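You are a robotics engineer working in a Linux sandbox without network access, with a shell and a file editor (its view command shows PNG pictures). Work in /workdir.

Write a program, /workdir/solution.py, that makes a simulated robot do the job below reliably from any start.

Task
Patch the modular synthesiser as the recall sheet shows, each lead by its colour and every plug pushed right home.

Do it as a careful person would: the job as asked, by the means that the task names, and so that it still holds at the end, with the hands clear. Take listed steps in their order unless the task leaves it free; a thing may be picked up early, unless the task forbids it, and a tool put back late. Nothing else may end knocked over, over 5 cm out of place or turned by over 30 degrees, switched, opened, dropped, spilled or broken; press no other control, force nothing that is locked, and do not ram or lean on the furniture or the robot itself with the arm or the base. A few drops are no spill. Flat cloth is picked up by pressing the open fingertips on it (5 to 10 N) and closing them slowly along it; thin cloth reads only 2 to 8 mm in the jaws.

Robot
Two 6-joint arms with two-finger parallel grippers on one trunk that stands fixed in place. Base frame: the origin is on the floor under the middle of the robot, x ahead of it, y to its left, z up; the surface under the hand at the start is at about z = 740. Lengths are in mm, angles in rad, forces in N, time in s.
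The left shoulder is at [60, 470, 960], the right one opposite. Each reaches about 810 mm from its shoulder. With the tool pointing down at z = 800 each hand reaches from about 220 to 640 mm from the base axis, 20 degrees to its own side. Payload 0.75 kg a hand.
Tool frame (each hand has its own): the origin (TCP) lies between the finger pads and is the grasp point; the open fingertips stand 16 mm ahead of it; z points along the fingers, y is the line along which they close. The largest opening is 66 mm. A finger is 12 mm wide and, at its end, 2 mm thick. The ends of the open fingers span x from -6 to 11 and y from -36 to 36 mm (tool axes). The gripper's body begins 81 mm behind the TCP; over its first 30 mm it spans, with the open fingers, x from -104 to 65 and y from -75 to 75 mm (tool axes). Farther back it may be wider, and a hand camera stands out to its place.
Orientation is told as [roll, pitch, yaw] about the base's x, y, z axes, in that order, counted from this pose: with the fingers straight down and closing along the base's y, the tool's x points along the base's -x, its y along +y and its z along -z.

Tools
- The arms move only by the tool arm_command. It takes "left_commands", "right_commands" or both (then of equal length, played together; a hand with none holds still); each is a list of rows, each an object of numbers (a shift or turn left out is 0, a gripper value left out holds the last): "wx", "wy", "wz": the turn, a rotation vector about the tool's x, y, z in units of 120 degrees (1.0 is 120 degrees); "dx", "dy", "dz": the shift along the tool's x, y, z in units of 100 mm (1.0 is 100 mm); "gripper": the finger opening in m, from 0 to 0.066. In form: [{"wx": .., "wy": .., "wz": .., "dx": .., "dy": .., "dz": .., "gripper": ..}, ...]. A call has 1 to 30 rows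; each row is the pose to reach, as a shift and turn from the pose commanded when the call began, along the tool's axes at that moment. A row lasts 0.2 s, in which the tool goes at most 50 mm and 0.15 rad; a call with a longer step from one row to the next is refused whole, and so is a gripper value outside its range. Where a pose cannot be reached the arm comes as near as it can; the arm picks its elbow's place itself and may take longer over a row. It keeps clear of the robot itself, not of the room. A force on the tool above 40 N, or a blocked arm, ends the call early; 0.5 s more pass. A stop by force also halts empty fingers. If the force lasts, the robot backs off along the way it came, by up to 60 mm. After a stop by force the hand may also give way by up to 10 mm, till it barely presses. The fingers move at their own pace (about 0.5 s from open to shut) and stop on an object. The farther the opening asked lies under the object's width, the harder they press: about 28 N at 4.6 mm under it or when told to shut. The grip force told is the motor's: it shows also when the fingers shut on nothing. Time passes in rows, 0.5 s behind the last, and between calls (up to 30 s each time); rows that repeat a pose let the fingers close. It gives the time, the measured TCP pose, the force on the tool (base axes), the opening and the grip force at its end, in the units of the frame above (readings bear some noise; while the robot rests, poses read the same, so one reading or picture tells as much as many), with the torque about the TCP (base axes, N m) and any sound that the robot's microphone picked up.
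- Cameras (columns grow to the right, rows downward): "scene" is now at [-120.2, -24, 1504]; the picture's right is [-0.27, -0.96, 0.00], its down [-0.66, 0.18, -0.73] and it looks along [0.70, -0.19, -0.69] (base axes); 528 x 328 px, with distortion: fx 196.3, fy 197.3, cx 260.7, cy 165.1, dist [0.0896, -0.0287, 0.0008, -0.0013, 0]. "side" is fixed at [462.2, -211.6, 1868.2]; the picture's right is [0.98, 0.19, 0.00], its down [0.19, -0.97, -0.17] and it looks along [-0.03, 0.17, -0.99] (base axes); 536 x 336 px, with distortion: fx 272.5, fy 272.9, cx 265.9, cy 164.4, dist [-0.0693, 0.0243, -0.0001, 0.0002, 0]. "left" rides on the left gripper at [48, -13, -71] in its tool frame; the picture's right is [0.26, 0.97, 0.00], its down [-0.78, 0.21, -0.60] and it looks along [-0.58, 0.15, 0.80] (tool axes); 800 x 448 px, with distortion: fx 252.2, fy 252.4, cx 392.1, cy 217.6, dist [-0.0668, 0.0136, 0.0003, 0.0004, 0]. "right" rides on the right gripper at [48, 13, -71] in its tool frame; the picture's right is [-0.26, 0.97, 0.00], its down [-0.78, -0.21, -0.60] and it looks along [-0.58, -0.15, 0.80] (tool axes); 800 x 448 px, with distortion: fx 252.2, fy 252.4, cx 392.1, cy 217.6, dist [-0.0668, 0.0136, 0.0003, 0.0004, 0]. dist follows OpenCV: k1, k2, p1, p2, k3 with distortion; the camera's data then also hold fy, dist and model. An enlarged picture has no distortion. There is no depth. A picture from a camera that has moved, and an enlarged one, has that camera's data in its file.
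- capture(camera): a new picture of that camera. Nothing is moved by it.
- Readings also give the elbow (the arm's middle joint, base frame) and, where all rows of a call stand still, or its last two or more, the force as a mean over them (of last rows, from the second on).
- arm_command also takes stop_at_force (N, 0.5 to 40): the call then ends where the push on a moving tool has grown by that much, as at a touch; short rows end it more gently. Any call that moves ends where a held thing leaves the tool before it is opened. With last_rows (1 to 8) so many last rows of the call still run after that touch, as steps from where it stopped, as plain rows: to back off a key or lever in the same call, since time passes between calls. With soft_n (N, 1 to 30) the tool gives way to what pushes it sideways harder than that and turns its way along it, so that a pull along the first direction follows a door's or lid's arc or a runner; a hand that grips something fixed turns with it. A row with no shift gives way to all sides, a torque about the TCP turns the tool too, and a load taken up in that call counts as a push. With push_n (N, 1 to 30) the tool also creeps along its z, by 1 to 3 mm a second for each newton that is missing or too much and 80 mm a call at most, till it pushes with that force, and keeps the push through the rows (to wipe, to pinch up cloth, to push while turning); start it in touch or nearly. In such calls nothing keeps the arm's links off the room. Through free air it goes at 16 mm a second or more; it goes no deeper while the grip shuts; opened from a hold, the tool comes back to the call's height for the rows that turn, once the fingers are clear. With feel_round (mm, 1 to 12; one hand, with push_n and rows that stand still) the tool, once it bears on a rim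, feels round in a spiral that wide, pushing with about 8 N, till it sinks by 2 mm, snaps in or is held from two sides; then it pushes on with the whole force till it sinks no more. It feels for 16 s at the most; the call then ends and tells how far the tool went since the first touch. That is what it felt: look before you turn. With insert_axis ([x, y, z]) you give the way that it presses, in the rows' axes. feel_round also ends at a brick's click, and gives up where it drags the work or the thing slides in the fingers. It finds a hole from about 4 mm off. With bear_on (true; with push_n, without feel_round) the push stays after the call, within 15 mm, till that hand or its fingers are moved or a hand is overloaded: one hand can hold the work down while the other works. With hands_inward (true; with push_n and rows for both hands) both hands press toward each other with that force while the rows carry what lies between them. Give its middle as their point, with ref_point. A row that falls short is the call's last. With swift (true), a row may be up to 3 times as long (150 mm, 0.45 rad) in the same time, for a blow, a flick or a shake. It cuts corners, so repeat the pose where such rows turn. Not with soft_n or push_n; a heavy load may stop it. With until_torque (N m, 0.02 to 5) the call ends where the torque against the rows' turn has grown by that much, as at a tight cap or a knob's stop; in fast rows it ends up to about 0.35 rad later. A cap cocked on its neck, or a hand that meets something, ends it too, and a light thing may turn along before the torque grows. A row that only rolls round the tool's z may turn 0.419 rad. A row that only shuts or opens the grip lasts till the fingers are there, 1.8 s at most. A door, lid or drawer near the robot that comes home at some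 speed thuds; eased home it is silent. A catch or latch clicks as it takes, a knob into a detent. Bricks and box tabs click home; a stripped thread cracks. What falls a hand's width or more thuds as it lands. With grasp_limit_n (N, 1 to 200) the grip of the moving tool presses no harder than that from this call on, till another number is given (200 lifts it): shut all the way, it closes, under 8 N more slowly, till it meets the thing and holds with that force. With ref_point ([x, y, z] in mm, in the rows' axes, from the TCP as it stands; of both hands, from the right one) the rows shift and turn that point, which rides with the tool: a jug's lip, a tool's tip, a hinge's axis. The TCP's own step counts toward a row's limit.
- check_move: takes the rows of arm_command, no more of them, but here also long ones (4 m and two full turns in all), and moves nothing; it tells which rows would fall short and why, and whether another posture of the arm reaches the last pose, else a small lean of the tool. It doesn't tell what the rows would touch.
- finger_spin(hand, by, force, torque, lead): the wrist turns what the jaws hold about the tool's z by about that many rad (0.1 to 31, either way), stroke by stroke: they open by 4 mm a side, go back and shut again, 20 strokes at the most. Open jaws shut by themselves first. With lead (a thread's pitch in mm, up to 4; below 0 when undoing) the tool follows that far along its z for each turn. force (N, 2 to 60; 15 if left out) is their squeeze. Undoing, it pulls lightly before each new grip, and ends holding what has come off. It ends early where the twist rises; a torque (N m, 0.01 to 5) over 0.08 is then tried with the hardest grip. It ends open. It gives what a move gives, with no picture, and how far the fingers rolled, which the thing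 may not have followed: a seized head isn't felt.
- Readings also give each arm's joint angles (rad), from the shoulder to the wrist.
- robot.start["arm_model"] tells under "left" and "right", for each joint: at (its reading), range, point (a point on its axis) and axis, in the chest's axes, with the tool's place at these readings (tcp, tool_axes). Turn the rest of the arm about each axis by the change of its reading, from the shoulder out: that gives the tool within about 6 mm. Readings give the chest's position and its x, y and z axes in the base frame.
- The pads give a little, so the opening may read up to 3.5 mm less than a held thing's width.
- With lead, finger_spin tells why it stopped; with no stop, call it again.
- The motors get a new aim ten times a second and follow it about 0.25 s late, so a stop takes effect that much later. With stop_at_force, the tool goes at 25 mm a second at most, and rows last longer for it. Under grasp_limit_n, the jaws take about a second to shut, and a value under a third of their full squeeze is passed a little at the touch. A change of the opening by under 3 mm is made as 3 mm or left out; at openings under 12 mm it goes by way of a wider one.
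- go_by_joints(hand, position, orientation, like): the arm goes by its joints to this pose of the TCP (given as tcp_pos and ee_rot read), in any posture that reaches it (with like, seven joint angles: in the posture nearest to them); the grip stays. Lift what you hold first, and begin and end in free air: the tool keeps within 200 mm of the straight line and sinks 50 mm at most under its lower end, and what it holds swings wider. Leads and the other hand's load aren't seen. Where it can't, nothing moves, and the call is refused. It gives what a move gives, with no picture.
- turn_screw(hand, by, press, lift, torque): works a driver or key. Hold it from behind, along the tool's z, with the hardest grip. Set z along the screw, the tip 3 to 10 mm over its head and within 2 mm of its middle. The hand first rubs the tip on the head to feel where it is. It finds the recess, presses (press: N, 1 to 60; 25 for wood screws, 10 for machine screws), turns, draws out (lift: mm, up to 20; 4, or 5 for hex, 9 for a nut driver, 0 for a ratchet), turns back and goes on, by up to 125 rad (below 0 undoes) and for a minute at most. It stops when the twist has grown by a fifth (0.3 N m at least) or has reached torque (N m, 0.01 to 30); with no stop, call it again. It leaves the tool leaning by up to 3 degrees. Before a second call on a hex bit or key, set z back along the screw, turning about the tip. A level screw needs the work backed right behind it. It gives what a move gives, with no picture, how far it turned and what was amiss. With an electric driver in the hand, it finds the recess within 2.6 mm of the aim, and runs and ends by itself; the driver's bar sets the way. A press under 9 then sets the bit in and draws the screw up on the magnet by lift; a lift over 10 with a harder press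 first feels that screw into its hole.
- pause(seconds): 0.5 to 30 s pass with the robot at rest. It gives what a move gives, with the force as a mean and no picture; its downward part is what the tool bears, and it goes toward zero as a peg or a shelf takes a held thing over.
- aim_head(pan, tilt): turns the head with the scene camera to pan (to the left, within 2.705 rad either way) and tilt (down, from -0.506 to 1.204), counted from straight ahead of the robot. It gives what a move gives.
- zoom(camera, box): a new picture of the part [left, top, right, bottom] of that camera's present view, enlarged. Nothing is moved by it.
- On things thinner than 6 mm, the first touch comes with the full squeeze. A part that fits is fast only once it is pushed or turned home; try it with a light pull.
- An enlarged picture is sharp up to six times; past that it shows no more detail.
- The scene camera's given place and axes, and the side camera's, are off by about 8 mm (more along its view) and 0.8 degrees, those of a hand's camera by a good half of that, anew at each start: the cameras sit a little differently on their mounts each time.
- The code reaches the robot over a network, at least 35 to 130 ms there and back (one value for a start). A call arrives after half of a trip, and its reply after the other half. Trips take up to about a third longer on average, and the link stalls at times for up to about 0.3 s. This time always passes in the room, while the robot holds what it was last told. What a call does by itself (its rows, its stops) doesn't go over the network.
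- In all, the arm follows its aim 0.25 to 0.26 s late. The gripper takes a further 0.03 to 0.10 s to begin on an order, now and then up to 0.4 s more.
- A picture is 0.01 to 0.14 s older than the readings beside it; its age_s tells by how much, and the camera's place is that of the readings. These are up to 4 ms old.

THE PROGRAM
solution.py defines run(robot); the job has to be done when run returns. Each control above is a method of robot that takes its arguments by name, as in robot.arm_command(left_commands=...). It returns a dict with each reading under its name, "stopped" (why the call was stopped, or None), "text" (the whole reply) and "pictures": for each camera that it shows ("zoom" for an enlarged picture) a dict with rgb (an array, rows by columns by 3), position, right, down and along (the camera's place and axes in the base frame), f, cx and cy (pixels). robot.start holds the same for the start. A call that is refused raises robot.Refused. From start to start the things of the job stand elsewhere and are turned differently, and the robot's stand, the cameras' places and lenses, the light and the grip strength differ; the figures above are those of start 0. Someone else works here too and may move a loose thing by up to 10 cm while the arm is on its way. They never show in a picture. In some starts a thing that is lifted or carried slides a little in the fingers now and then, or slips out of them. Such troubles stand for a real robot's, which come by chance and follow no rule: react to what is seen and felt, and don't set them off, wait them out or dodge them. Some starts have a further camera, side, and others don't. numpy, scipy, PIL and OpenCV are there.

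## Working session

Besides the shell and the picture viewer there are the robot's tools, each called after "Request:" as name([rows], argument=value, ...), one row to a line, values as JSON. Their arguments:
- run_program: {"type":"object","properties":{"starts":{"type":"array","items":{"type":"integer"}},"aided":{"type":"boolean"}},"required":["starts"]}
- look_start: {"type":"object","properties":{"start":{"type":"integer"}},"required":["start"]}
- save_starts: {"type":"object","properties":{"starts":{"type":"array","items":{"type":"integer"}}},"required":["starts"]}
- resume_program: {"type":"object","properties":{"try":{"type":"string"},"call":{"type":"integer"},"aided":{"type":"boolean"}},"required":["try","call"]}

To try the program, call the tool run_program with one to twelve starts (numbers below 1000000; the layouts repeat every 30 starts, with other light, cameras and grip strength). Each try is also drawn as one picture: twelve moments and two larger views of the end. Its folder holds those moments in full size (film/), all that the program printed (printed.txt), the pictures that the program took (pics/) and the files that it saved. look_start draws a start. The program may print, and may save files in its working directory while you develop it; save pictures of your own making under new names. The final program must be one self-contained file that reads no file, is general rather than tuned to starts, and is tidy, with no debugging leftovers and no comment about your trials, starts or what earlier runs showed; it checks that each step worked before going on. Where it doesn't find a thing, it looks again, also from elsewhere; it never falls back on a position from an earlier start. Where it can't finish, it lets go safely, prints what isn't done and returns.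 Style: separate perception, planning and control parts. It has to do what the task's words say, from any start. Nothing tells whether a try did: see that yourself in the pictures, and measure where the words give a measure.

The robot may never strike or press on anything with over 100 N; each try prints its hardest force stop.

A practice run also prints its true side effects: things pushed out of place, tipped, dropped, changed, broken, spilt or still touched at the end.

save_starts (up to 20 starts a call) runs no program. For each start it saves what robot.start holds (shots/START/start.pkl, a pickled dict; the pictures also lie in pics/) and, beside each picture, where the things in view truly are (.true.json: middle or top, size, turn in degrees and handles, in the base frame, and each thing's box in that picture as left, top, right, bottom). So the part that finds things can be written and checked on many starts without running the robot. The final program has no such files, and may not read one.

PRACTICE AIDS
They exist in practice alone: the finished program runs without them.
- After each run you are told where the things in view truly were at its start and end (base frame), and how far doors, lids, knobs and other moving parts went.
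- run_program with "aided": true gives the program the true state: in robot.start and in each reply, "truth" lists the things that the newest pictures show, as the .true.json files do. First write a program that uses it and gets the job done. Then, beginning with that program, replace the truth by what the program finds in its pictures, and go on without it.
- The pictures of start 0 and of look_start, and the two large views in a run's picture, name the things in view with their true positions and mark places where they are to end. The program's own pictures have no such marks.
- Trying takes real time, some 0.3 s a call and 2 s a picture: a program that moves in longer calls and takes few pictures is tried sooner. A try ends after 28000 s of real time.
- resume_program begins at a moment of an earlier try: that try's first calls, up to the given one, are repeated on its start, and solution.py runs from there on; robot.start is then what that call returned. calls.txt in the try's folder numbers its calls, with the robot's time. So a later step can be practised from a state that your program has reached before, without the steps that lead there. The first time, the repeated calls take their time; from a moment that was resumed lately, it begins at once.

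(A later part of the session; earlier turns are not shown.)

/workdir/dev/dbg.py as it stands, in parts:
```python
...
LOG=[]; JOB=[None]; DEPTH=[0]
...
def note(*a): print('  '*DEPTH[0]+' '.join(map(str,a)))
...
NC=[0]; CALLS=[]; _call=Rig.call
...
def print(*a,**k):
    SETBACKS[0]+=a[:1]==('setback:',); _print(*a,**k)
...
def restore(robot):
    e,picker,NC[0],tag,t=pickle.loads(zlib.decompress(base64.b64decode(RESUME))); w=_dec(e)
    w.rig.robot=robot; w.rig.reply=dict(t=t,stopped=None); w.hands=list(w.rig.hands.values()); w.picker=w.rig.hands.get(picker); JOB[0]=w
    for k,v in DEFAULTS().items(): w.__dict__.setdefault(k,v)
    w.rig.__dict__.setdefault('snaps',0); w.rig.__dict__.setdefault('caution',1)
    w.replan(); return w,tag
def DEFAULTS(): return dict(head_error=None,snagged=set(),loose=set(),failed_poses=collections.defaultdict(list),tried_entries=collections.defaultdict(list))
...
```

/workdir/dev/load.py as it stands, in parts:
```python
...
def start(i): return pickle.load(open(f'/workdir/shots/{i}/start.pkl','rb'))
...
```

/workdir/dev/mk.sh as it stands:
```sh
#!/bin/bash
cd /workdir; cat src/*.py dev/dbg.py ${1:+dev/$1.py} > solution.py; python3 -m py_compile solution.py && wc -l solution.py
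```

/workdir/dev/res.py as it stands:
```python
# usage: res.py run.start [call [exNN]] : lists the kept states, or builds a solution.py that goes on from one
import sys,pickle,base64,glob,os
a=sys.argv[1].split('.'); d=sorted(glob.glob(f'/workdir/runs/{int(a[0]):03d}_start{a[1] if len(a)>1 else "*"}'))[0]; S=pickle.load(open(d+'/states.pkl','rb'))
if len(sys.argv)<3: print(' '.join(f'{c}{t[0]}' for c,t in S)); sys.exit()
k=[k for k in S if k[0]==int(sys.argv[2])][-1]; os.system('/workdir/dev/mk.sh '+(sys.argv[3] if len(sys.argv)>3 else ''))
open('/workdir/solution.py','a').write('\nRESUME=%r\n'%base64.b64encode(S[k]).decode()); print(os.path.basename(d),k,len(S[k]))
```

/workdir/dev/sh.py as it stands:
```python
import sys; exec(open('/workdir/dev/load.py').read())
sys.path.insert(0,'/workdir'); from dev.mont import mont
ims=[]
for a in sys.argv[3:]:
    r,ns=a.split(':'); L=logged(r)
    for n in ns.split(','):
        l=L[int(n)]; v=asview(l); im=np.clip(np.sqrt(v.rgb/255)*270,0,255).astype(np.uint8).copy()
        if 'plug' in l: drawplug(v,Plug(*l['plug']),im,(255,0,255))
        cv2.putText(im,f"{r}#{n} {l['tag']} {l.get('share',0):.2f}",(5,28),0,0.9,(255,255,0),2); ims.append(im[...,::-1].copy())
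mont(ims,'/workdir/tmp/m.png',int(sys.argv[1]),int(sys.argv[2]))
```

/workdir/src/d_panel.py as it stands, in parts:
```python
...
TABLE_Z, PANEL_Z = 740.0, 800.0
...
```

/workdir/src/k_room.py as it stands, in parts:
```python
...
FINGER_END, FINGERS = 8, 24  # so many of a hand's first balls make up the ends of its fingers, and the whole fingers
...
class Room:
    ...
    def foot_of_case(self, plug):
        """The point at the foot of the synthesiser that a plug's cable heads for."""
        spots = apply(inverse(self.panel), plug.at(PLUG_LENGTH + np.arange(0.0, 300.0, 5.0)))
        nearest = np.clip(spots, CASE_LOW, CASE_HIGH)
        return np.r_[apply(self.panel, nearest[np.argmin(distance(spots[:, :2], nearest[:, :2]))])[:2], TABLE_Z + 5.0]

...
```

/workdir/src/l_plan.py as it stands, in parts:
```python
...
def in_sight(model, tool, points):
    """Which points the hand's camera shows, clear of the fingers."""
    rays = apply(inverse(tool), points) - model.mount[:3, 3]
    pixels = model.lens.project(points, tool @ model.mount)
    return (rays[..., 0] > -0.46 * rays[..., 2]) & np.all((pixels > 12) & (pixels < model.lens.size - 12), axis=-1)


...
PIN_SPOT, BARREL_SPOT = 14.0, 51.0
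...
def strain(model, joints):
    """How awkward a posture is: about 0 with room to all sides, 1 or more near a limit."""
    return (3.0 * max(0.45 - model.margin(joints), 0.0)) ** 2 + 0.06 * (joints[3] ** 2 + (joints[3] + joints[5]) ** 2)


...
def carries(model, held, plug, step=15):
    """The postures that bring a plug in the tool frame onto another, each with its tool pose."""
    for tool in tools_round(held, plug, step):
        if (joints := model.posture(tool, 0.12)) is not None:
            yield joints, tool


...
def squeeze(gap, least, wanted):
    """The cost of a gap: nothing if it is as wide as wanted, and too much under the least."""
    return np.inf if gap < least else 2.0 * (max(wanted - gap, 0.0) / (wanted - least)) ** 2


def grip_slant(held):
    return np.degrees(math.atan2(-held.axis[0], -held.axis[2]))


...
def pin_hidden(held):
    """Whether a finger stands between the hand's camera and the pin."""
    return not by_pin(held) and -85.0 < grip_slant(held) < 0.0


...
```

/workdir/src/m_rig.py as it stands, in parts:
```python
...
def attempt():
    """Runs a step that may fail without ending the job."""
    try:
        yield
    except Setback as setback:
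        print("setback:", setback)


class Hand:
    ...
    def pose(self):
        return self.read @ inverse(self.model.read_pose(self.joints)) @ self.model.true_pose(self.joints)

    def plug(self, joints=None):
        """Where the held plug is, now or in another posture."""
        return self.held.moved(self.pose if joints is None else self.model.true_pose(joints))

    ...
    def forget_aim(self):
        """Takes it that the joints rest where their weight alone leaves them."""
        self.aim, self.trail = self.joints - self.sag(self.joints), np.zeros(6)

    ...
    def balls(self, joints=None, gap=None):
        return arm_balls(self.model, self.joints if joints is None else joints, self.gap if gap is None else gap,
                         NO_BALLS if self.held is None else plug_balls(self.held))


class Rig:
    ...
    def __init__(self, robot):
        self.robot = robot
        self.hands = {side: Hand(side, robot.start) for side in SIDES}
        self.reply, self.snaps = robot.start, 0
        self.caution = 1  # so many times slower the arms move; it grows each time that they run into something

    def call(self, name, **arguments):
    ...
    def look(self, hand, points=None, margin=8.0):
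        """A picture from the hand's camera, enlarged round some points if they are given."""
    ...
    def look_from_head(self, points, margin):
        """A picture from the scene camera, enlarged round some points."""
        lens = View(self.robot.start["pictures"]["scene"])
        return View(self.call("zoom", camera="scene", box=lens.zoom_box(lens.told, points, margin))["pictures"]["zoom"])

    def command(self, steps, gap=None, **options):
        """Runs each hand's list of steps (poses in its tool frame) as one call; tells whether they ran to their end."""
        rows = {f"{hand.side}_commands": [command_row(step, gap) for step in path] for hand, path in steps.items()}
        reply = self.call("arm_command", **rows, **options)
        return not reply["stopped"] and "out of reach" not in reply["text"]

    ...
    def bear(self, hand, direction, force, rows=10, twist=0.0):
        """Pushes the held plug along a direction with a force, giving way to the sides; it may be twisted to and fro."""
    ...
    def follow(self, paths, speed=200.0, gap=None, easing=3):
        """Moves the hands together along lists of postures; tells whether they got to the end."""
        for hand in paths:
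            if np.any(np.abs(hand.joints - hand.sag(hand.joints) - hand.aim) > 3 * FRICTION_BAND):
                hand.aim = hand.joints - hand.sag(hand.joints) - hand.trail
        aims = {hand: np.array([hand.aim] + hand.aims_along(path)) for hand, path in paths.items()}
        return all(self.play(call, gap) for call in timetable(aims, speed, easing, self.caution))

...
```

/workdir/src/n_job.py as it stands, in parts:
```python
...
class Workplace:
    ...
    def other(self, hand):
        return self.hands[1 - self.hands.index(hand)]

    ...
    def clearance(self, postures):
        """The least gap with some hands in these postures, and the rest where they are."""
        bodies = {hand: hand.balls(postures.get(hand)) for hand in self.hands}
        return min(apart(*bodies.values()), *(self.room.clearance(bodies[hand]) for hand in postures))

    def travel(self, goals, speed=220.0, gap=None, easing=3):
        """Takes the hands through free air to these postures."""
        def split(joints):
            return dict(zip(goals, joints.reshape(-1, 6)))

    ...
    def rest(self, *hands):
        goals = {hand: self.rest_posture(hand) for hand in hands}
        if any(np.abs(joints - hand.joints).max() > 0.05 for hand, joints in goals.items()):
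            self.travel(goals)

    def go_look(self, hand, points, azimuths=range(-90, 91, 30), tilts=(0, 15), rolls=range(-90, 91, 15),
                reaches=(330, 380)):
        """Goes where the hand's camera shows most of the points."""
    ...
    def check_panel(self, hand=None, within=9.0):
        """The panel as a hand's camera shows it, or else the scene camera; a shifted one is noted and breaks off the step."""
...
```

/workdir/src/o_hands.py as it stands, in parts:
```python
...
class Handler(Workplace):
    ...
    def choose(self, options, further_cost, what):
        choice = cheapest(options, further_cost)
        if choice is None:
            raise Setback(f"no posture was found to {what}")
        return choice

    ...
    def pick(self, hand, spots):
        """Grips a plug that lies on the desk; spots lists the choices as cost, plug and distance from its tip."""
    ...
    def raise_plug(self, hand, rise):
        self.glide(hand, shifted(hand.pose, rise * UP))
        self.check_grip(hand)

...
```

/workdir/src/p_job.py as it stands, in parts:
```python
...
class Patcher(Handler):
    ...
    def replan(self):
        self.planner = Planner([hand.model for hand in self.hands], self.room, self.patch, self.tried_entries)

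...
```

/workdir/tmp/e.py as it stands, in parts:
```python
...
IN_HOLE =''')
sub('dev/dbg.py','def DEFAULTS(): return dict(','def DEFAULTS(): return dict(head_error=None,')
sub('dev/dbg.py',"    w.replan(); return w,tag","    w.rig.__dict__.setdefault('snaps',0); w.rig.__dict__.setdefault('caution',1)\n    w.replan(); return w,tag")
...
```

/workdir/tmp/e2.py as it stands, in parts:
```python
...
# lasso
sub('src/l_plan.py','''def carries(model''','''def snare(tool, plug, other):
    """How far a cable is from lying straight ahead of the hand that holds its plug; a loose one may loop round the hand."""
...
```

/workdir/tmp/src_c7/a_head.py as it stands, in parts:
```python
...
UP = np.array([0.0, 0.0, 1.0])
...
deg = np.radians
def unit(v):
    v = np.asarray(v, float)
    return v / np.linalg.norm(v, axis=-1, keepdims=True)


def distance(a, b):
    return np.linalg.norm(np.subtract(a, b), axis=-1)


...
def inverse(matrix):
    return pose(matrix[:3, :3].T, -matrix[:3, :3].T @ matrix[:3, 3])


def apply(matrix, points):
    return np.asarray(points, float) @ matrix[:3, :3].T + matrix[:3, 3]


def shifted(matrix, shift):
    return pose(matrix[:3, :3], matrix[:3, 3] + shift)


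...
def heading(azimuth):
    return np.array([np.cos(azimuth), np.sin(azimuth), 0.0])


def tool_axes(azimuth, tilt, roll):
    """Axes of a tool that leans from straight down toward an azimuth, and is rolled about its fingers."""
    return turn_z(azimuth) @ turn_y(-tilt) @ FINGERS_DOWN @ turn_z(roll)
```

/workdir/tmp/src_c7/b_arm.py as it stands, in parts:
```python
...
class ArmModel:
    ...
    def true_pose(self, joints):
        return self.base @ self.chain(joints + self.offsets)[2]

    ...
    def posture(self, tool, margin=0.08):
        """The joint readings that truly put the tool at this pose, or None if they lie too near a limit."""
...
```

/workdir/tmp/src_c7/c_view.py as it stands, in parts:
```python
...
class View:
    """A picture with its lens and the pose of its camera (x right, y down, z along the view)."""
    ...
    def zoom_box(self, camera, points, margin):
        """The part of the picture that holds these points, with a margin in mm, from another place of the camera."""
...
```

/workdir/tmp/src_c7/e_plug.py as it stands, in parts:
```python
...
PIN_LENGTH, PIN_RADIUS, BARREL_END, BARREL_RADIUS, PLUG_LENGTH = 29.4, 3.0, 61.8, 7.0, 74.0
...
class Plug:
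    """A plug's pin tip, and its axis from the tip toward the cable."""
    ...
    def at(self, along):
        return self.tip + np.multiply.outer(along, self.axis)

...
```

View /workdir/tmp/m.png

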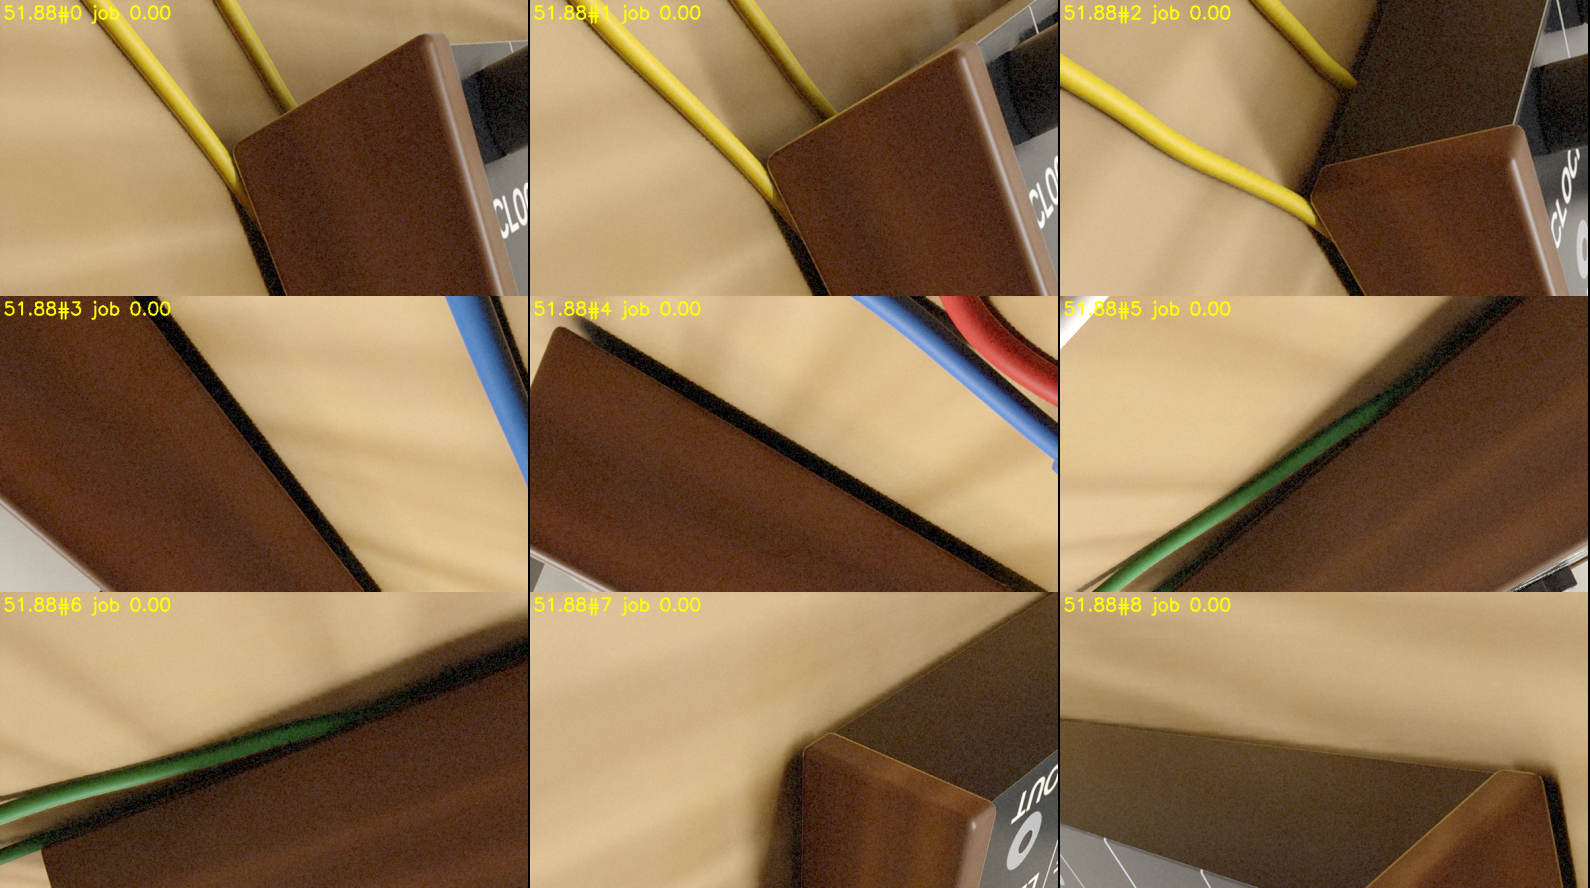

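```bash
cd /workdir && cat > dev/ex25.py <<'E'

def job(w,tag):
    P=w.room.panel
    for side,q,azs in (('left',(85,170,-58),(-60,-90)),('left',(-50,170,-58),(-60,-90)),('right',(85,-170,-58),(60,90)),('right',(-50,-170,-58),(60,90))):
        hand=w.rig.hands[side]; pt=apply(P,q)
        for az in azs:
            opts=[]
            for a in range(az-10,az+11,10):
              for tilt in range(40,95,5):
                for roll in range(120,241,15):
                  for dist in (130,170,210,260):
                    A=tool_axes(*deg([a,tilt,roll]))
                    for h in (20,26,32,40,50,60):
                        cam=np.r_[pt[:2]-dist*heading(deg(a))[:2],TABLE_Z+h]; T=pose(A,cam-A@hand.model.mount[:3,3])
                        if not in_sight(hand.model,T,pt[None])[0]: continue
                        j=hand.model.posture(T,0.1)
                        if j is not None: opts.append((h/dist,j))
            opts.sort(key=lambda o:o[0]); w.rest(w.other(hand))
            for c,j in opts:
                if w.clearance({hand:j})>14:
                    try:
                        w.travel({hand:j}); v=w.rig.look(hand,pt[None],35.0); note(v.n,side,q,az,c,v.eye); break
                    except Setback as e: pass
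    for side,s in (('left',1),('right',-1)):
        hand=w.rig.hands[side]; w.rest(w.other(hand))
        for q,az,tl in (((90,175*s,0),(-s*20,0,s*20),(0,10)),((90,175*s,0),(0,-s*10),(40,50,60))):
            pt=apply(P,q)[None]
            with attempt():
                w.go_look(hand,pt,az,tl,range(-180,180,15),(150,190)); v=w.rig.look(hand,pt,40.0); note(v.n,side,q,v.eye)
def snapshot(*a): pass
E
python3 dev/res.py 50.88 44 ex25
```

```text
2625 solution.py
050_start88 (44, 'choose_lead') 190412
```

Request:
resume_program(try="050_start88", call=44)

```text
start 88: the program ran to its end; ended at 111 s after 10 calls; force stops 0; side effects: none; picture: runs/052_start88/film.png
truly, at the start (base frame, mm): yellow patch lead middle [495.0, 140.0, 743.0]; yellow patch plug middle [588.0, 230.0, 747.0], turned 125.0 degrees; yellow patch plug middle [612.0, 192.0, 747.0], turned 123.0 degrees; white patch lead middle [367.0, -381.0, 743.0]; white patch plug middle [492.0, -358.0, 747.0], turned 90.0 degrees; white patch plug middle [492.0, -403.0, 747.0], turned 90.0 degrees; blue patch lead middle [292.0, 250.0, 744.0]; blue patch plug middle [417.0, 278.0, 747.0], turned 85.0 degrees; blue patch plug middle [418.0, 231.0, 747.0], turned 93.0 degrees; green patch lead middle [423.0, -218.0, 743.0]; green patch plug middle [548.0, -244.0, 747.0], turned 70.0 degrees; green patch plug middle [531.0, -286.0, 747.0], turned 67.0 degrees; red patch lead middle [413.0, 281.0, 743.0]; red patch plug middle [520.0, 351.0, 747.0], turned 113.0 degrees; red patch plug middle [537.0, 310.0, 747.0], turned 113.0 degrees; purple patch lead middle [315.0, -457.0, 743.0]
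truly, at the end (base frame, mm): yellow patch lead middle [495.0, 140.0, 743.0]; yellow patch plug middle [588.0, 230.0, 747.0], turned 125.0 degrees; yellow patch plug middle [612.0, 192.0, 747.0], turned 123.0 degrees; white patch lead middle [367.0, -381.0, 743.0]; white patch plug middle [492.0, -358.0, 747.0], turned 90.0 degrees; white patch plug middle [492.0, -403.0, 747.0], turned 90.0 degrees; blue patch lead middle [292.0, 250.0, 744.0]; blue patch plug middle [417.0, 278.0, 747.0], turned 85.0 degrees; blue patch plug middle [418.0, 231.0, 747.0], turned 93.0 degrees; green patch lead middle [423.0, -218.0, 743.0]; green patch plug middle [548.0, -244.0, 747.0], turned 70.0 degrees; green patch plug middle [531.0, -286.0, 747.0], turned 67.0 degrees; red patch lead middle [413.0, 281.0, 743.0]; red patch plug middle [520.0, 351.0, 747.0], turned 113.0 degrees; red patch plug middle [537.0, 310.0, 747.0], turned 113.0 degrees; purple patch lead middle [315.0, -457.0, 743.0]
5, 0) [ 409.2 -251.5  981.8]
3 right (90, -175, 0) [ 342.8 -253.   943. ]
                                                                                                                                                                                                                                                                                                                                                                                                                                                                                                                                                                                                                                                                                                                                                                                                                                                                                                                                                                                                                                                                                                                                                                                                                                                                                                                                                                           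                                                                                                                                                                                                                                                                                                                                                                                                                                                                                                                                                                                                                                                                                                                                                                                                                                                                                                                                                                                                                                                                                                                     
seated 0 t 110.5 real 22
```

```bash
cd /workdir && sed -i 's/range(120,241,15)/range(-60,61,15)/' dev/ex25.py && python3 dev/res.py 50.88 44 ex25
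```

```text
2625 solution.py
050_start88 (44, 'choose_lead') 190412
```

Request:
resume_program(try="050_start88", call=44)

```text
start 88: the program ran to its end; ended at 152 s after 27 calls; force stops 0; side effects: none; picture: runs/053_start88/film.png
truly, at the start (base frame, mm): yellow patch lead middle [495.0, 140.0, 743.0]; yellow patch plug middle [588.0, 230.0, 747.0], turned 125.0 degrees; yellow patch plug middle [612.0, 192.0, 747.0], turned 123.0 degrees; white patch lead middle [367.0, -381.0, 743.0]; white patch plug middle [492.0, -358.0, 747.0], turned 90.0 degrees; white patch plug middle [492.0, -403.0, 747.0], turned 90.0 degrees; blue patch lead middle [292.0, 250.0, 744.0]; blue patch plug middle [417.0, 278.0, 747.0], turned 85.0 degrees; blue patch plug middle [418.0, 231.0, 747.0], turned 93.0 degrees; green patch lead middle [423.0, -218.0, 743.0]; green patch plug middle [548.0, -244.0, 747.0], turned 70.0 degrees; green patch plug middle [531.0, -286.0, 747.0], turned 67.0 degrees; red patch lead middle [413.0, 281.0, 743.0]; red patch plug middle [520.0, 351.0, 747.0], turned 113.0 degrees; red patch plug middle [537.0, 310.0, 747.0], turned 113.0 degrees; purple patch lead middle [315.0, -457.0, 743.0]
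truly, at the end (base frame, mm): yellow patch lead middle [495.0, 140.0, 743.0]; yellow patch plug middle [588.0, 230.0, 747.0], turned 125.0 degrees; yellow patch plug middle [612.0, 192.0, 747.0], turned 123.0 degrees; white patch lead middle [367.0, -381.0, 743.0]; white patch plug middle [492.0, -358.0, 747.0], turned 90.0 degrees; white patch plug middle [492.0, -403.0, 747.0], turned 90.0 degrees; blue patch lead middle [292.0, 250.0, 744.0]; blue patch plug middle [417.0, 278.0, 747.0], turned 85.0 degrees; blue patch plug middle [418.0, 231.0, 747.0], turned 93.0 degrees; green patch lead middle [423.0, -218.0, 743.0]; green patch plug middle [548.0, -244.0, 747.0], turned 70.0 degrees; green patch plug middle [531.0, -286.0, 747.0], turned 67.0 degrees; red patch lead middle [413.0, 281.0, 743.0]; red patch plug middle [520.0, 351.0, 747.0], turned 113.0 degrees; red patch plug middle [537.0, 310.0, 747.0], turned 113.0 degrees; purple patch lead middle [315.0, -457.0, 743.0]
, 0) [ 407.1 -251.9  981.2]
11 right (90, -175, 0) [ 343.7 -253.1  946.7]
                                                                                                                                                                                                                                                                                                                                                                                                                                                                                                                                                                                                                                                                                                                                                                                                                                                                                                                                                                                                                                                                                                                                                                                                                                                                                                                                                                           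                                                                                                                                                                                                                                                                                                                                                                                                                                                                                                                                                                                                                                                                                                                                                                                                                                                                                                                                                                                                                                                                                                                     
seated 0 t 151.3 real 46
```

```bash
cd /workdir && grep -v '^\s*$' runs/053_start88/printed.txt; python3 dev/sh.py 3 530 53.88:$(python3 -c "
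import pickle;print(','.join(map(str,range(len(pickle.load(open('runs/053_start88/log.pkl','rb')))))))" 2>/dev/null || echo 0,1,2,3,4,5,6,7,8)
```

```text
0 left (85, 170, -58) -60 0.12307692307692308 [341.6 366.5 769.3]
1 left (85, 170, -58) -90 0.1 [475.9 380.1 763.6]
2 left (-50, 170, -58) -60 0.3076923076923077 [251.9 232.1 780.6]
3 left (-50, 170, -58) -90 0.12307692307692308 [342.1 366.2 771.6]
4 right (85, -170, -58) 60 0.12307692307692308 [ 325.  -440.2  770.8]
5 right (85, -170, -58) 90 0.12307692307692308 [ 411.8 -473.2  770. ]
6 right (-50, -170, -58) 60 0.19047619047619047 [ 250.1 -422.9  779. ]
7 right (-50, -170, -58) 90 0.12307692307692308 [ 277.  -483.2  770.3]
8 left (90, 175, 0) [378.3 156.6 972.2]
9 left (90, 175, 0) [317.  159.5 945. ]
10 right (90, -175, 0) [ 407.1 -251.9  981.2]
11 right (90, -175, 0) [ 343.7 -253.1  946.7]
seated 0 t 151.3 real 46
```

View /workdir/tmp/m.png

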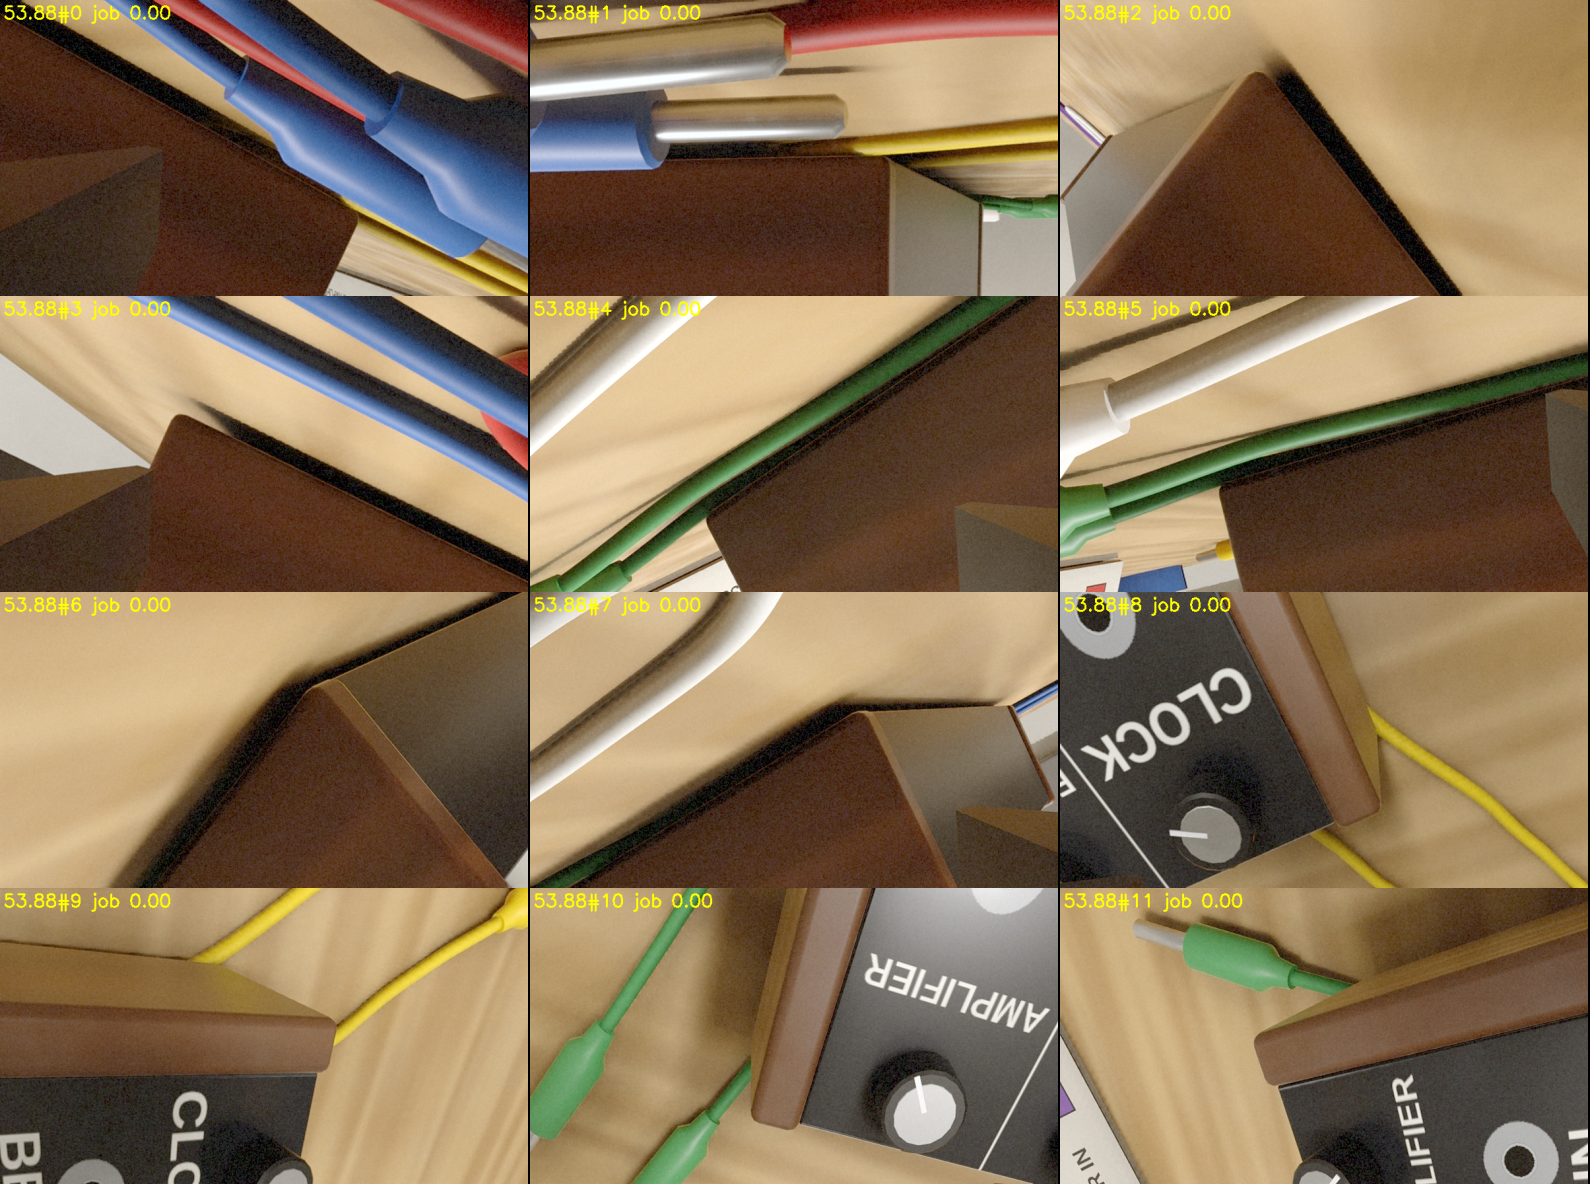

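```bash
cd /workdir && cat src/b_arm.py | sed -n 1,89p; sed -n '/^class PanelFace/,$p' src/d_panel.py
```

```text
# --------------------------------------------------------------------------------------------------
# Arm model
# --------------------------------------------------------------------------------------------------

SIDES = ("left", "right")
UPPER_ARM, UPPER_ARM_BEND = np.hypot(300.0, 60.0), np.arctan2(60.0, 300.0)
FOREARM, WRIST_TO_TCP = 300.0, 199.7


def told_pose(reply, side):
    """A tool's pose as the readings tell it."""
    return pose(Rotation.from_euler("xyz", reply[f"{side}_ee_rot"]).as_matrix() @ FINGERS_DOWN, reply[f"{side}_tcp_pos"])


class ArmModel:
    """Kinematics of one arm: as its motors read it, and as it truly stands once calibrated."""

    # joint offsets, turn and shift of the shoulder, turn and shift of the camera on its mount
    ERROR_SPREAD = np.r_[deg([1.5, 1.0, 1.0, 4.0, 3.0, 2.0]), deg([0.7, 0.7, 0.1]), [2.0] * 3,
                         deg([0.6] * 3), [4.0, 3.0, 5.0]]

    def __init__(self, side, start):
        told = start["arm_model"][side]
        self.side = side
        self.sign = -1 if side == "left" else 1
        self.shoulder = np.add(start["chest position"], told["point"][1])
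        self.low, self.high = np.delete(np.array(told["range"]), 2, axis=0).T
        self.lens = View(start["pictures"][side])
        self.told_mount = inverse(told_pose(start, side)) @ self.lens.told
        self.set_errors(np.zeros(len(self.ERROR_SPREAD)))

    def set_errors(self, errors):
        self.errors = errors
        self.offsets = errors[:6]
        self.base = pose(place=self.shoulder) @ nudge(errors[6:12]) @ pose(place=-self.shoulder)
        self.mount = nudge(errors[12:18]) @ self.told_mount

    def chain(self, joints):
        """Elbow, wrist and tool pose of an ideal arm."""
        waist = turn_z(self.sign * joints[0])
        elbow = self.shoulder + (waist @ turn_y(joints[1] + UPPER_ARM_BEND))[:, 2] * UPPER_ARM
        forearm = waist @ turn_y(joints[1] + joints[2])
        wrist = elbow + forearm[:, 2] * FOREARM
        axes = forearm @ turn_z(self.sign * joints[3]) @ turn_y(joints[4]) @ turn_z(self.sign * joints[5])
        return elbow, wrist, pose(axes, wrist + axes[:, 2] * WRIST_TO_TCP)

    def read_pose(self, joints):
        return self.chain(joints)[2]

    def true_pose(self, joints):
        return self.base @ self.chain(joints + self.offsets)[2]

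    def true_camera(self, told_camera, joints):
        told = self.read_pose(joints) @ self.told_mount
        return told_camera @ inverse(told) @ self.true_pose(joints) @ self.mount

    def posture(self, tool, margin=0.08):
        """The joint readings that truly put the tool at this pose, or None if they lie too near a limit."""
        tool = inverse(self.base) @ tool
        x, y, z = tool[:3, 3] - tool[:3, 2] * WRIST_TO_TCP - self.shoulder
        span = math.hypot(x, y, z)
        if not 60.0 < span < UPPER_ARM + FOREARM - 1.0:
            return None
        waist, slope = math.atan2(y, x), math.atan2(math.hypot(x, y), z)
        lift = slope - math.acos((UPPER_ARM ** 2 + span ** 2 - FOREARM ** 2) / (2 * UPPER_ARM * span)) - UPPER_ARM_BEND
        fore = slope + math.acos((FOREARM ** 2 + span ** 2 - UPPER_ARM ** 2) / (2 * FOREARM * span))
        rest = (turn_z(waist) @ turn_y(fore)).T @ tool[:3, :3]
        joints = np.array([self.sign * waist, lift, fore - lift, self.sign * math.atan2(rest[1, 2], rest[0, 2]),
                           math.acos(min(max(rest[2, 2], -1.0), 1.0)),
                           self.sign * math.atan2(rest[2, 1], -rest[2, 0])]) - self.offsets
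        return joints if self.margin(joints) > margin else None

    def margin(self, joints):
        """How far the posture is from the joints' stops, a stretched elbow, a straight wrist and an upturned hand."""
        return min((joints - self.low).min(), (self.high - joints).min(), joints[2] - UPPER_ARM_BEND - 0.2,
                   joints[4] - 0.12, joints[4] + self.offsets[4] - 0.12, np.pi - abs(joints[3] + joints[5]))

    def line(self, joints, target, margin=0.02):
        """The postures along a straight line to a true pose, or None if the arm can't follow it."""
        here, path = self.true_pose(joints), [joints]
        shift, angle = gap_between(here, target)
        count = int(max(shift / 12.0, angle / 0.08)) + 1
        for step in range(count):
            path.append(self.posture(blend(here, target, (step + 1) / count), margin))
            if path[-1] is None or np.abs(path[-1] - path[-2]).max() > 0.5:
                return None
        return path[1:]


class PanelFace:
    """What the bare panel looks like from above, to find it again among the cables if it is shifted."""

    HALF_SIZE, REACH = np.array([70, 178]), 200

    def __init__(self, sightings):
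        xs, ys = (np.arange(-half, half + 1.0) for half in self.HALF_SIZE)
        self.face = np.mean([markings(s.view, s.view.camera @ inverse(s.camera_on_panel), xs, ys) for s in sightings], axis=0)

    def search(self, view, panel, reach, yaws, step):
        """The frame near this one on which the view fits the face best, and how well it does."""
        half = round(np.linalg.norm(self.HALF_SIZE)) + reach + 2
        steps, fits = np.arange(-half, half + 1.0), []
        image, size = markings(view, panel, steps, steps), 2 * (self.HALF_SIZE + reach) // step + 1
        for yaw in yaws:
            axes = turn_z(yaw)[1::-1, 1::-1]
            turned = cv2.warpAffine(image, np.c_[step * axes, half - axes @ (self.HALF_SIZE + reach)[::-1]], size[::-1].tolist(),
                                    flags=cv2.INTER_LINEAR | cv2.WARP_INVERSE_MAP)
            merits = cv2.matchTemplate(turned, self.face[::step, ::step].copy(), cv2.TM_CCORR_NORMED)
            shift = np.multiply(np.unravel_index(np.argmax(merits), merits.shape), step) - reach
            fits.append((merits.max(), panel @ pose(turn_z(yaw)) @ pose(place=[*shift, 0.0])))
        return max(fits, key=lambda fit: fit[0])

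    def find(self, view, panel):
        """The panel's frame as the view shows it, given where it was; None if too little of it shows."""
        fits = []
        for reach, most_yaw in ((10, 1.6), (self.REACH, 40.0)):
            _, frame = self.search(view, panel, reach, deg(np.arange(-most_yaw, most_yaw + 0.1, 1.6)), 2)
            fits.append(self.search(view, frame, 3, deg(np.arange(-1.25, 1.3, 0.25)), 1))
        (near_merit, near), (far_merit, far) = fits
        note(f"panel check {near_merit:.2f}", (near - panel)[:2, 3], *([f"{far_merit:.2f}", (far - panel)[:2, 3], np.degrees(gap_between(far, panel)[1]).round(1)] if far_merit > near_merit + 0.02 else [])) if far_merit > 0.2 else None
        if far_merit > max(near_merit + 0.1, 0.33):  # the jacks' rows and columns look alike, so a shift has to be plain
            return far
        return near if near_merit > 0.25 else None


def fit_jack(view, panel, jack, reaches=(3.0, 2.0, 1.0, 0.5)):
    """The middle of a jack from the edges of its ring, and the share of those edges that show."""
    angles = np.linspace(0, 2 * np.pi, 48, endpoint=False)
    radial = np.tile(np.c_[np.cos(angles), np.sin(angles), 0 * angles] @ panel[:3, :3].T, (2, 1))
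    radius = np.repeat([RING_OUTER, RING_INNER], len(angles))[:, None]
    rising = np.repeat([-1.0, 1.0], len(angles))[:, None]
    image = cv2.GaussianBlur(view.rgb.mean(axis=2), (0, 0), 0.8)
    expected = apply(panel, JACKS[jack])
    rings = find_rings(view, pose(panel[:3, :3], expected), 26.0, 26.0, 0.5, 0.45)
    if not len(rings):
        return expected, 0.0
    middle = expected + panel[:3, :2] @ rings[np.argmax(rings[:, 2]), :2]
    scale = view.scale_at(middle)
    for reach in reaches:
        pixels = view.project(middle + radius * radial)
        along = view.project(middle + radius * radial + 0.1 * np.cross(UP, radial)) - pixels
        normals = unit(np.c_[-along[:, 1], along[:, 0]])
        steps = np.arange(-1, 1.01, 0.05) * max(0.5 * reach * scale, 2.0)
        lines = pixels[:, None] + steps[None, :, None] * normals[:, None]
        step = rising * (sample(image, lines + normals[:, None]) - sample(image, lines - normals[:, None]))
        best, rows = 1 + np.argmax(step[:, 1:-1], axis=1), np.arange(len(step))
        fine = np.clip(peak_offset(*(step[rows, best + k] for k in (-1, 0, 1))), -1, 1)
        edges = pixels + (steps[best] + fine * (steps[1] - steps[0]))[:, None] * normals
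        weights = ramp(step[rows, best], 3.0, 12.0)

        def misfits(place):
            return np.sum((view.project(place + radius * radial) - edges) * normals, axis=1) / scale

        middle = least_squares(lambda place: np.r_[weights * misfits(place) / (0.1 * reach), (place - expected)[2] / 2.0],
                               middle, loss="cauchy").x
    return middle, np.mean((np.abs(misfits(middle)) < 0.2) & (weights > 0.3))
```

```bash
cd /workdir && cat > dev/ex26.py <<'E'

def cheek_pose(w,hand,x,z,tilts):
    out=w.room.panel[:3,1]*-hand.model.sign; spot=apply(w.room.panel,[x,-hand.model.sign*183.0,z]); az=math.atan2(-out[1],-out[0]); opts=[]
    for a,t,r in itertools.product((-30,-15,0,15,30),tilts,range(-180,180,30)):
        A=tool_axes(az+deg(a),deg(t),deg(r)); T=pose(A,spot-16*A[:,2]); js=[hand.model.posture(shifted(T,d*out),0.15) for d in (-45,0,45)]
        if all(j is not None for j in js): opts.append((max(strain(hand.model,j) for j in js)+(a/40)**2+(math.sin(deg(r)))**2*0.3,T))
    T,=w.choose(opts,lambda T:squeeze(w.room.clearance(hand.balls(hand.model.posture(T),0)[FINGER_END:]),2.0,10.0),'cheek')
    return T,out
def carry_case(w,moves,force,**k):
    rig=w.rig; steps={h:[pose(place=h.pose[:3,:3].T@m) for m in moves] for h in w.hands}; R=w.hands[1]
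    mid=R.pose[:3,:3].T@(w.hands[0].pose[:3,3]-R.pose[:3,3])/2
    ok=rig.command(steps,push_n=force,hands_inward=True,ref_point=list(map(float,mid)),**k)
    note(ok,*[f'{apply(inverse(w.room.panel),apply(h.pose,[0,0,16.]))} {h.force}' for h in w.hands]); note(rig.reply['text'].split('\n')[0][:300])
    for h in w.hands: h.forget_aim()
def job(w,tag):
    P=w.room.panel; FORCE,RISE,SHIFT=EXP
    T={h:cheek_pose(w,h,80.0,-18.0,(45,55,65)) for h in w.hands}
    w.travel({h:h.model.posture(shifted(T[h][0],35*T[h][1])) for h in w.hands},gap=0.0)
    w.rig.follow({h:np.linspace(h.joints,h.model.posture(shifted(T[h][0],3*T[h][1])),5)[1:] for h in w.hands},40.0)
    note(*[f'{apply(inverse(P),apply(h.pose,[0,0,16.]))} {h.force} {h.pose[:3,2]}' for h in w.hands])
    def look():
        for h in w.hands: w.rig.look(h,apply(P,[90,-h.model.sign*181,-35])[None],45.0)
    carry_case(w,[np.zeros(3)]*12,FORCE); look()
    carry_case(w,[UP*RISE*min(k/8,1) for k in range(1,13)],FORCE); look()
    carry_case(w,[P[:3,:3]@SHIFT*min(k/12,1) for k in range(1,16)],FORCE); look()
    carry_case(w,[-UP*RISE*min(k/8,1) for k in range(1,13)],FORCE); look()
    w.rig.follow({h:np.linspace(h.joints,h.model.posture(shifted(h.model.true_pose(h.joints),30*T[h][1])),5)[1:] for h in w.hands},40.0)
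    w.rest(*w.hands)
    with attempt(): w.check_panel()
    note(w.room.panel[:3,3]-P[:3,3])
EXP=(20,20.0,np.array([0,-40.,0]))
E
python3 dev/res.py 50.88 163 ex26
```

```text
2626 solution.py
050_start88 (163, 'advance') 202693
```

Request:
resume_program(try="050_start88", call=163)

```text
start 88: the program ran to its end; ended at 322 s after 20 calls; force stops 0; side effects: none; picture: runs/054_start88/film.png
truly, at the start (base frame, mm): yellow patch lead middle [495.0, 140.0, 743.0]; yellow patch plug middle [588.0, 230.0, 747.0], turned 125.0 degrees; yellow patch plug middle [612.0, 192.0, 747.0], turned 123.0 degrees; white patch lead middle [367.0, -381.0, 743.0]; white patch plug middle [492.0, -358.0, 747.0], turned 90.0 degrees; white patch plug middle [492.0, -403.0, 747.0], turned 90.0 degrees; blue patch lead middle [292.0, 250.0, 744.0]; blue patch plug middle [417.0, 278.0, 747.0], turned 85.0 degrees; blue patch plug middle [418.0, 231.0, 747.0], turned 93.0 degrees; green patch lead middle [423.0, -218.0, 743.0]; green patch plug middle [548.0, -244.0, 747.0], turned 70.0 degrees; green patch plug middle [531.0, -286.0, 747.0], turned 67.0 degrees; red patch lead middle [413.0, 281.0, 743.0]; red patch plug middle [520.0, 351.0, 747.0], turned 113.0 degrees; red patch plug middle [537.0, 310.0, 747.0], turned 113.0 degrees; purple patch lead middle [315.0, -457.0, 743.0]
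truly, at the end (base frame, mm): yellow patch lead middle [494.0, 140.0, 743.0]; yellow patch plug middle [587.0, 229.0, 747.0], turned 125.0 degrees; yellow patch plug middle [611.0, 191.0, 747.0], turned 123.0 degrees; white patch lead middle [367.0, -386.0, 743.0]; white patch plug middle [489.0, -398.0, 747.0], turned 72.0 degrees; white patch plug middle [491.0, -413.0, 747.0], turned 85.0 degrees; blue patch lead middle [292.0, 250.0, 744.0]; blue patch plug middle [417.0, 278.0, 747.0], turned 85.0 degrees; blue patch plug middle [418.0, 231.0, 747.0], turned 93.0 degrees; green patch lead middle [363.0, -67.0, 922.0]; green patch plug middle [364.0, -137.0, 808.0], turned -157.0 degrees; green patch plug middle [395.0, -21.0, 808.0], turned -36.0 degrees; red patch lead middle [413.0, 281.0, 743.0]; red patch plug middle [520.0, 351.0, 747.0], turned 113.0 degrees; red patch plug middle [537.0, 310.0, 747.0], turned 113.0 degrees; purple patch lead middle [315.0, -457.0, 743.0]
2624', 'check_panel:1730', 'panel_from_head:1711', 'look_from_head:1451']
                                                                                                                                                                                                                                                                                                                                                                                                                                                                                                                                                                                                                                                                                                                                                                                                                                                                                                                                                                                                                                                                                                                                                                                                                                                                                                                                                                          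                                                                                                                                                                                                                                                                                                                                                                                                                                                                                                                                                                                                                                                                                                                                                                                                                                                                                                                                                                                                                                                                                                                      
seated 2 t 321.2 real 37
```

```bash
cd /workdir && grep -v '^\s*$' runs/054_start88/printed.txt; python3 dev/sh.py 4 400 54.88:0,2,4,6,1,3,5,7
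```

```text
chose at 0.18
chose at 0.17
[ 81.1 188.9 -21.8] [-1.8  1.1  0.8] [ 0.1 -0.7 -0.7] [  80.6 -187.2  -17.7] [-2.3 -0.8  0.3] [-0.1  0.7 -0.7]
True [106.3 184.4 -34.3] [-4.1 15.7  1.3] [  97.5 -184.2  -23.1] [-1.5 -9.9  1.1]
t: 303.3
True [110.9 184.5 -29.7] [-3.2 24.4 -1.8] [ 101.3 -184.2  -14.8] [  1.4 -18.5  -1.8]
t: 306.7
STOPPED stopped in row 7 (left hand): the arm was blocked (hand on something outside); the command
False [115.7 180.1 -25.5] [ 1.2 -0.2  0.5] [  98.2 -184.8  -12.7] [-1.4 -0.8 -0.2]
t: 309.0
True [137.  146.3 -43. ] [1.3 7.2 3.2] [ 123.2 -176.3  -34.6] [ -3.2 -16.7   4.8]
t: 312.5
FAILED 321.2 KeyError('scene') ['run:2589', 'job:2624', 'check_panel:1730', 'panel_from_head:1711', 'look_from_head:1451']
seated 2 t 321.2 real 37
```

View /workdir/tmp/m.png

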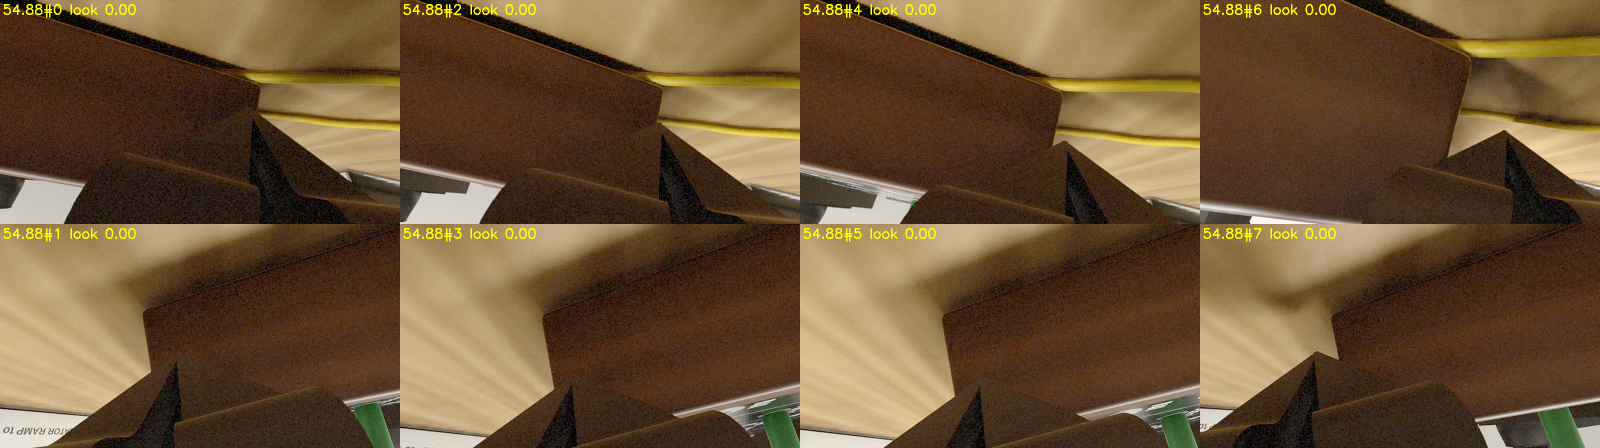

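```bash
cd /workdir && python3 - <<'E'
from dev.ed import *
sub('src/m_rig.py','''        self.reply, self.snaps = robot.start, 0
''','''        self.head = View(robot.start["pictures"]["scene"])
        self.reply, self.snaps = robot.start, 0
''')
sub('src/m_rig.py','''        lens = View(self.robot.start["pictures"]["scene"])
        return View(self.call("zoom", camera="scene", box=lens.zoom_box(lens.told, points, margin))["pictures"]["zoom"])''','''        return View(self.call("zoom", camera="scene", box=self.head.zoom_box(self.head.told, points, margin))["pictures"]["zoom"])''')
sub('dev/dbg.py',"    w.replan(); return w,tag","    if 'head' not in w.rig.__dict__: w.rig.head=View(robot.capture(camera='scene')['pictures']['scene']); NC[0]+=1\n    w.replan(); return w,tag")
sub('src/l_plan.py','-85.0 < grip_slant(held) < 0.0','-110.0 < grip_slant(held) < 0.0')
E
cat > dev/ex27.py <<'E'

def job(w,tag):
    side,w.lead,which,lean=EXP; hand=w.rig.hands[side]; other=w.other(hand); P=w.room.panel
    plugs=sorted(w.stock[side].plugs[w.lead],key=lambda p:abs(apply(inverse(P),p.at(PLUG_LENGTH))[1]))
    w.rest(other); w.pick(hand,[(0.0,plugs[which],BARREL_SPOT)]); w.raise_plug(hand,20.0)
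    anchor=w.room.foot_of_case(hand.plug()); free=distance(anchor,hand.plug().at(PLUG_LENGTH)); note('anchor',anchor,apply(inverse(P),anchor),free)
    level=unit((hand.plug().at(PLUG_LENGTH)-anchor)*[1,1,0])
    for rise in (30,55,90-lean):
        d=math.cos(deg(rise))*level+math.sin(deg(rise))*UP; end=anchor+(free-5)*d; plug=Plug(end+PLUG_LENGTH*d,-d)
        options=[(strain(hand.model,j)+0.5*distance(j,hand.joints),j) for j,T in carries(hand.model,hand.held,plug,10) if hand.model.posture(shifted(T,150*d)) is not None]
        j,=w.choose(options,lambda j:squeeze(w.clearance({hand:j}),3.0,20.0),'tug')
        w.rig.follow({hand:np.linspace(hand.joints,j,12)[1:]},80.0)
    corner=apply(P,[108,-hand.model.sign*170,-40])[None]
    def look():
        v=w.rig.look_from_head(corner,110.0); LOG.append(dict(tag='head',view={a:b for a,b in v.__dict__.items() if a!='rgb'},tint=1.0)); return len(LOG)-1
    note(hand.joints,hand.plug().axis)
    for f in (5,8,11,14,17,20,23,26,29,30):
        ok=w.rig.bear(hand,d,f,15); note(f,ok,hand.plug().at(PLUG_LENGTH),distance(hand.plug().at(PLUG_LENGTH),anchor).round(),hand.force,hand.gap,look())
        if hand.gap<3 or distance(hand.plug().at(PLUG_LENGTH),anchor)>400: break
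EXP=('left','yellow',1,10)
E
python3 dev/res.py 50.88 163 ex27
```

```text
2616 solution.py
050_start88 (163, 'advance') 202693
```

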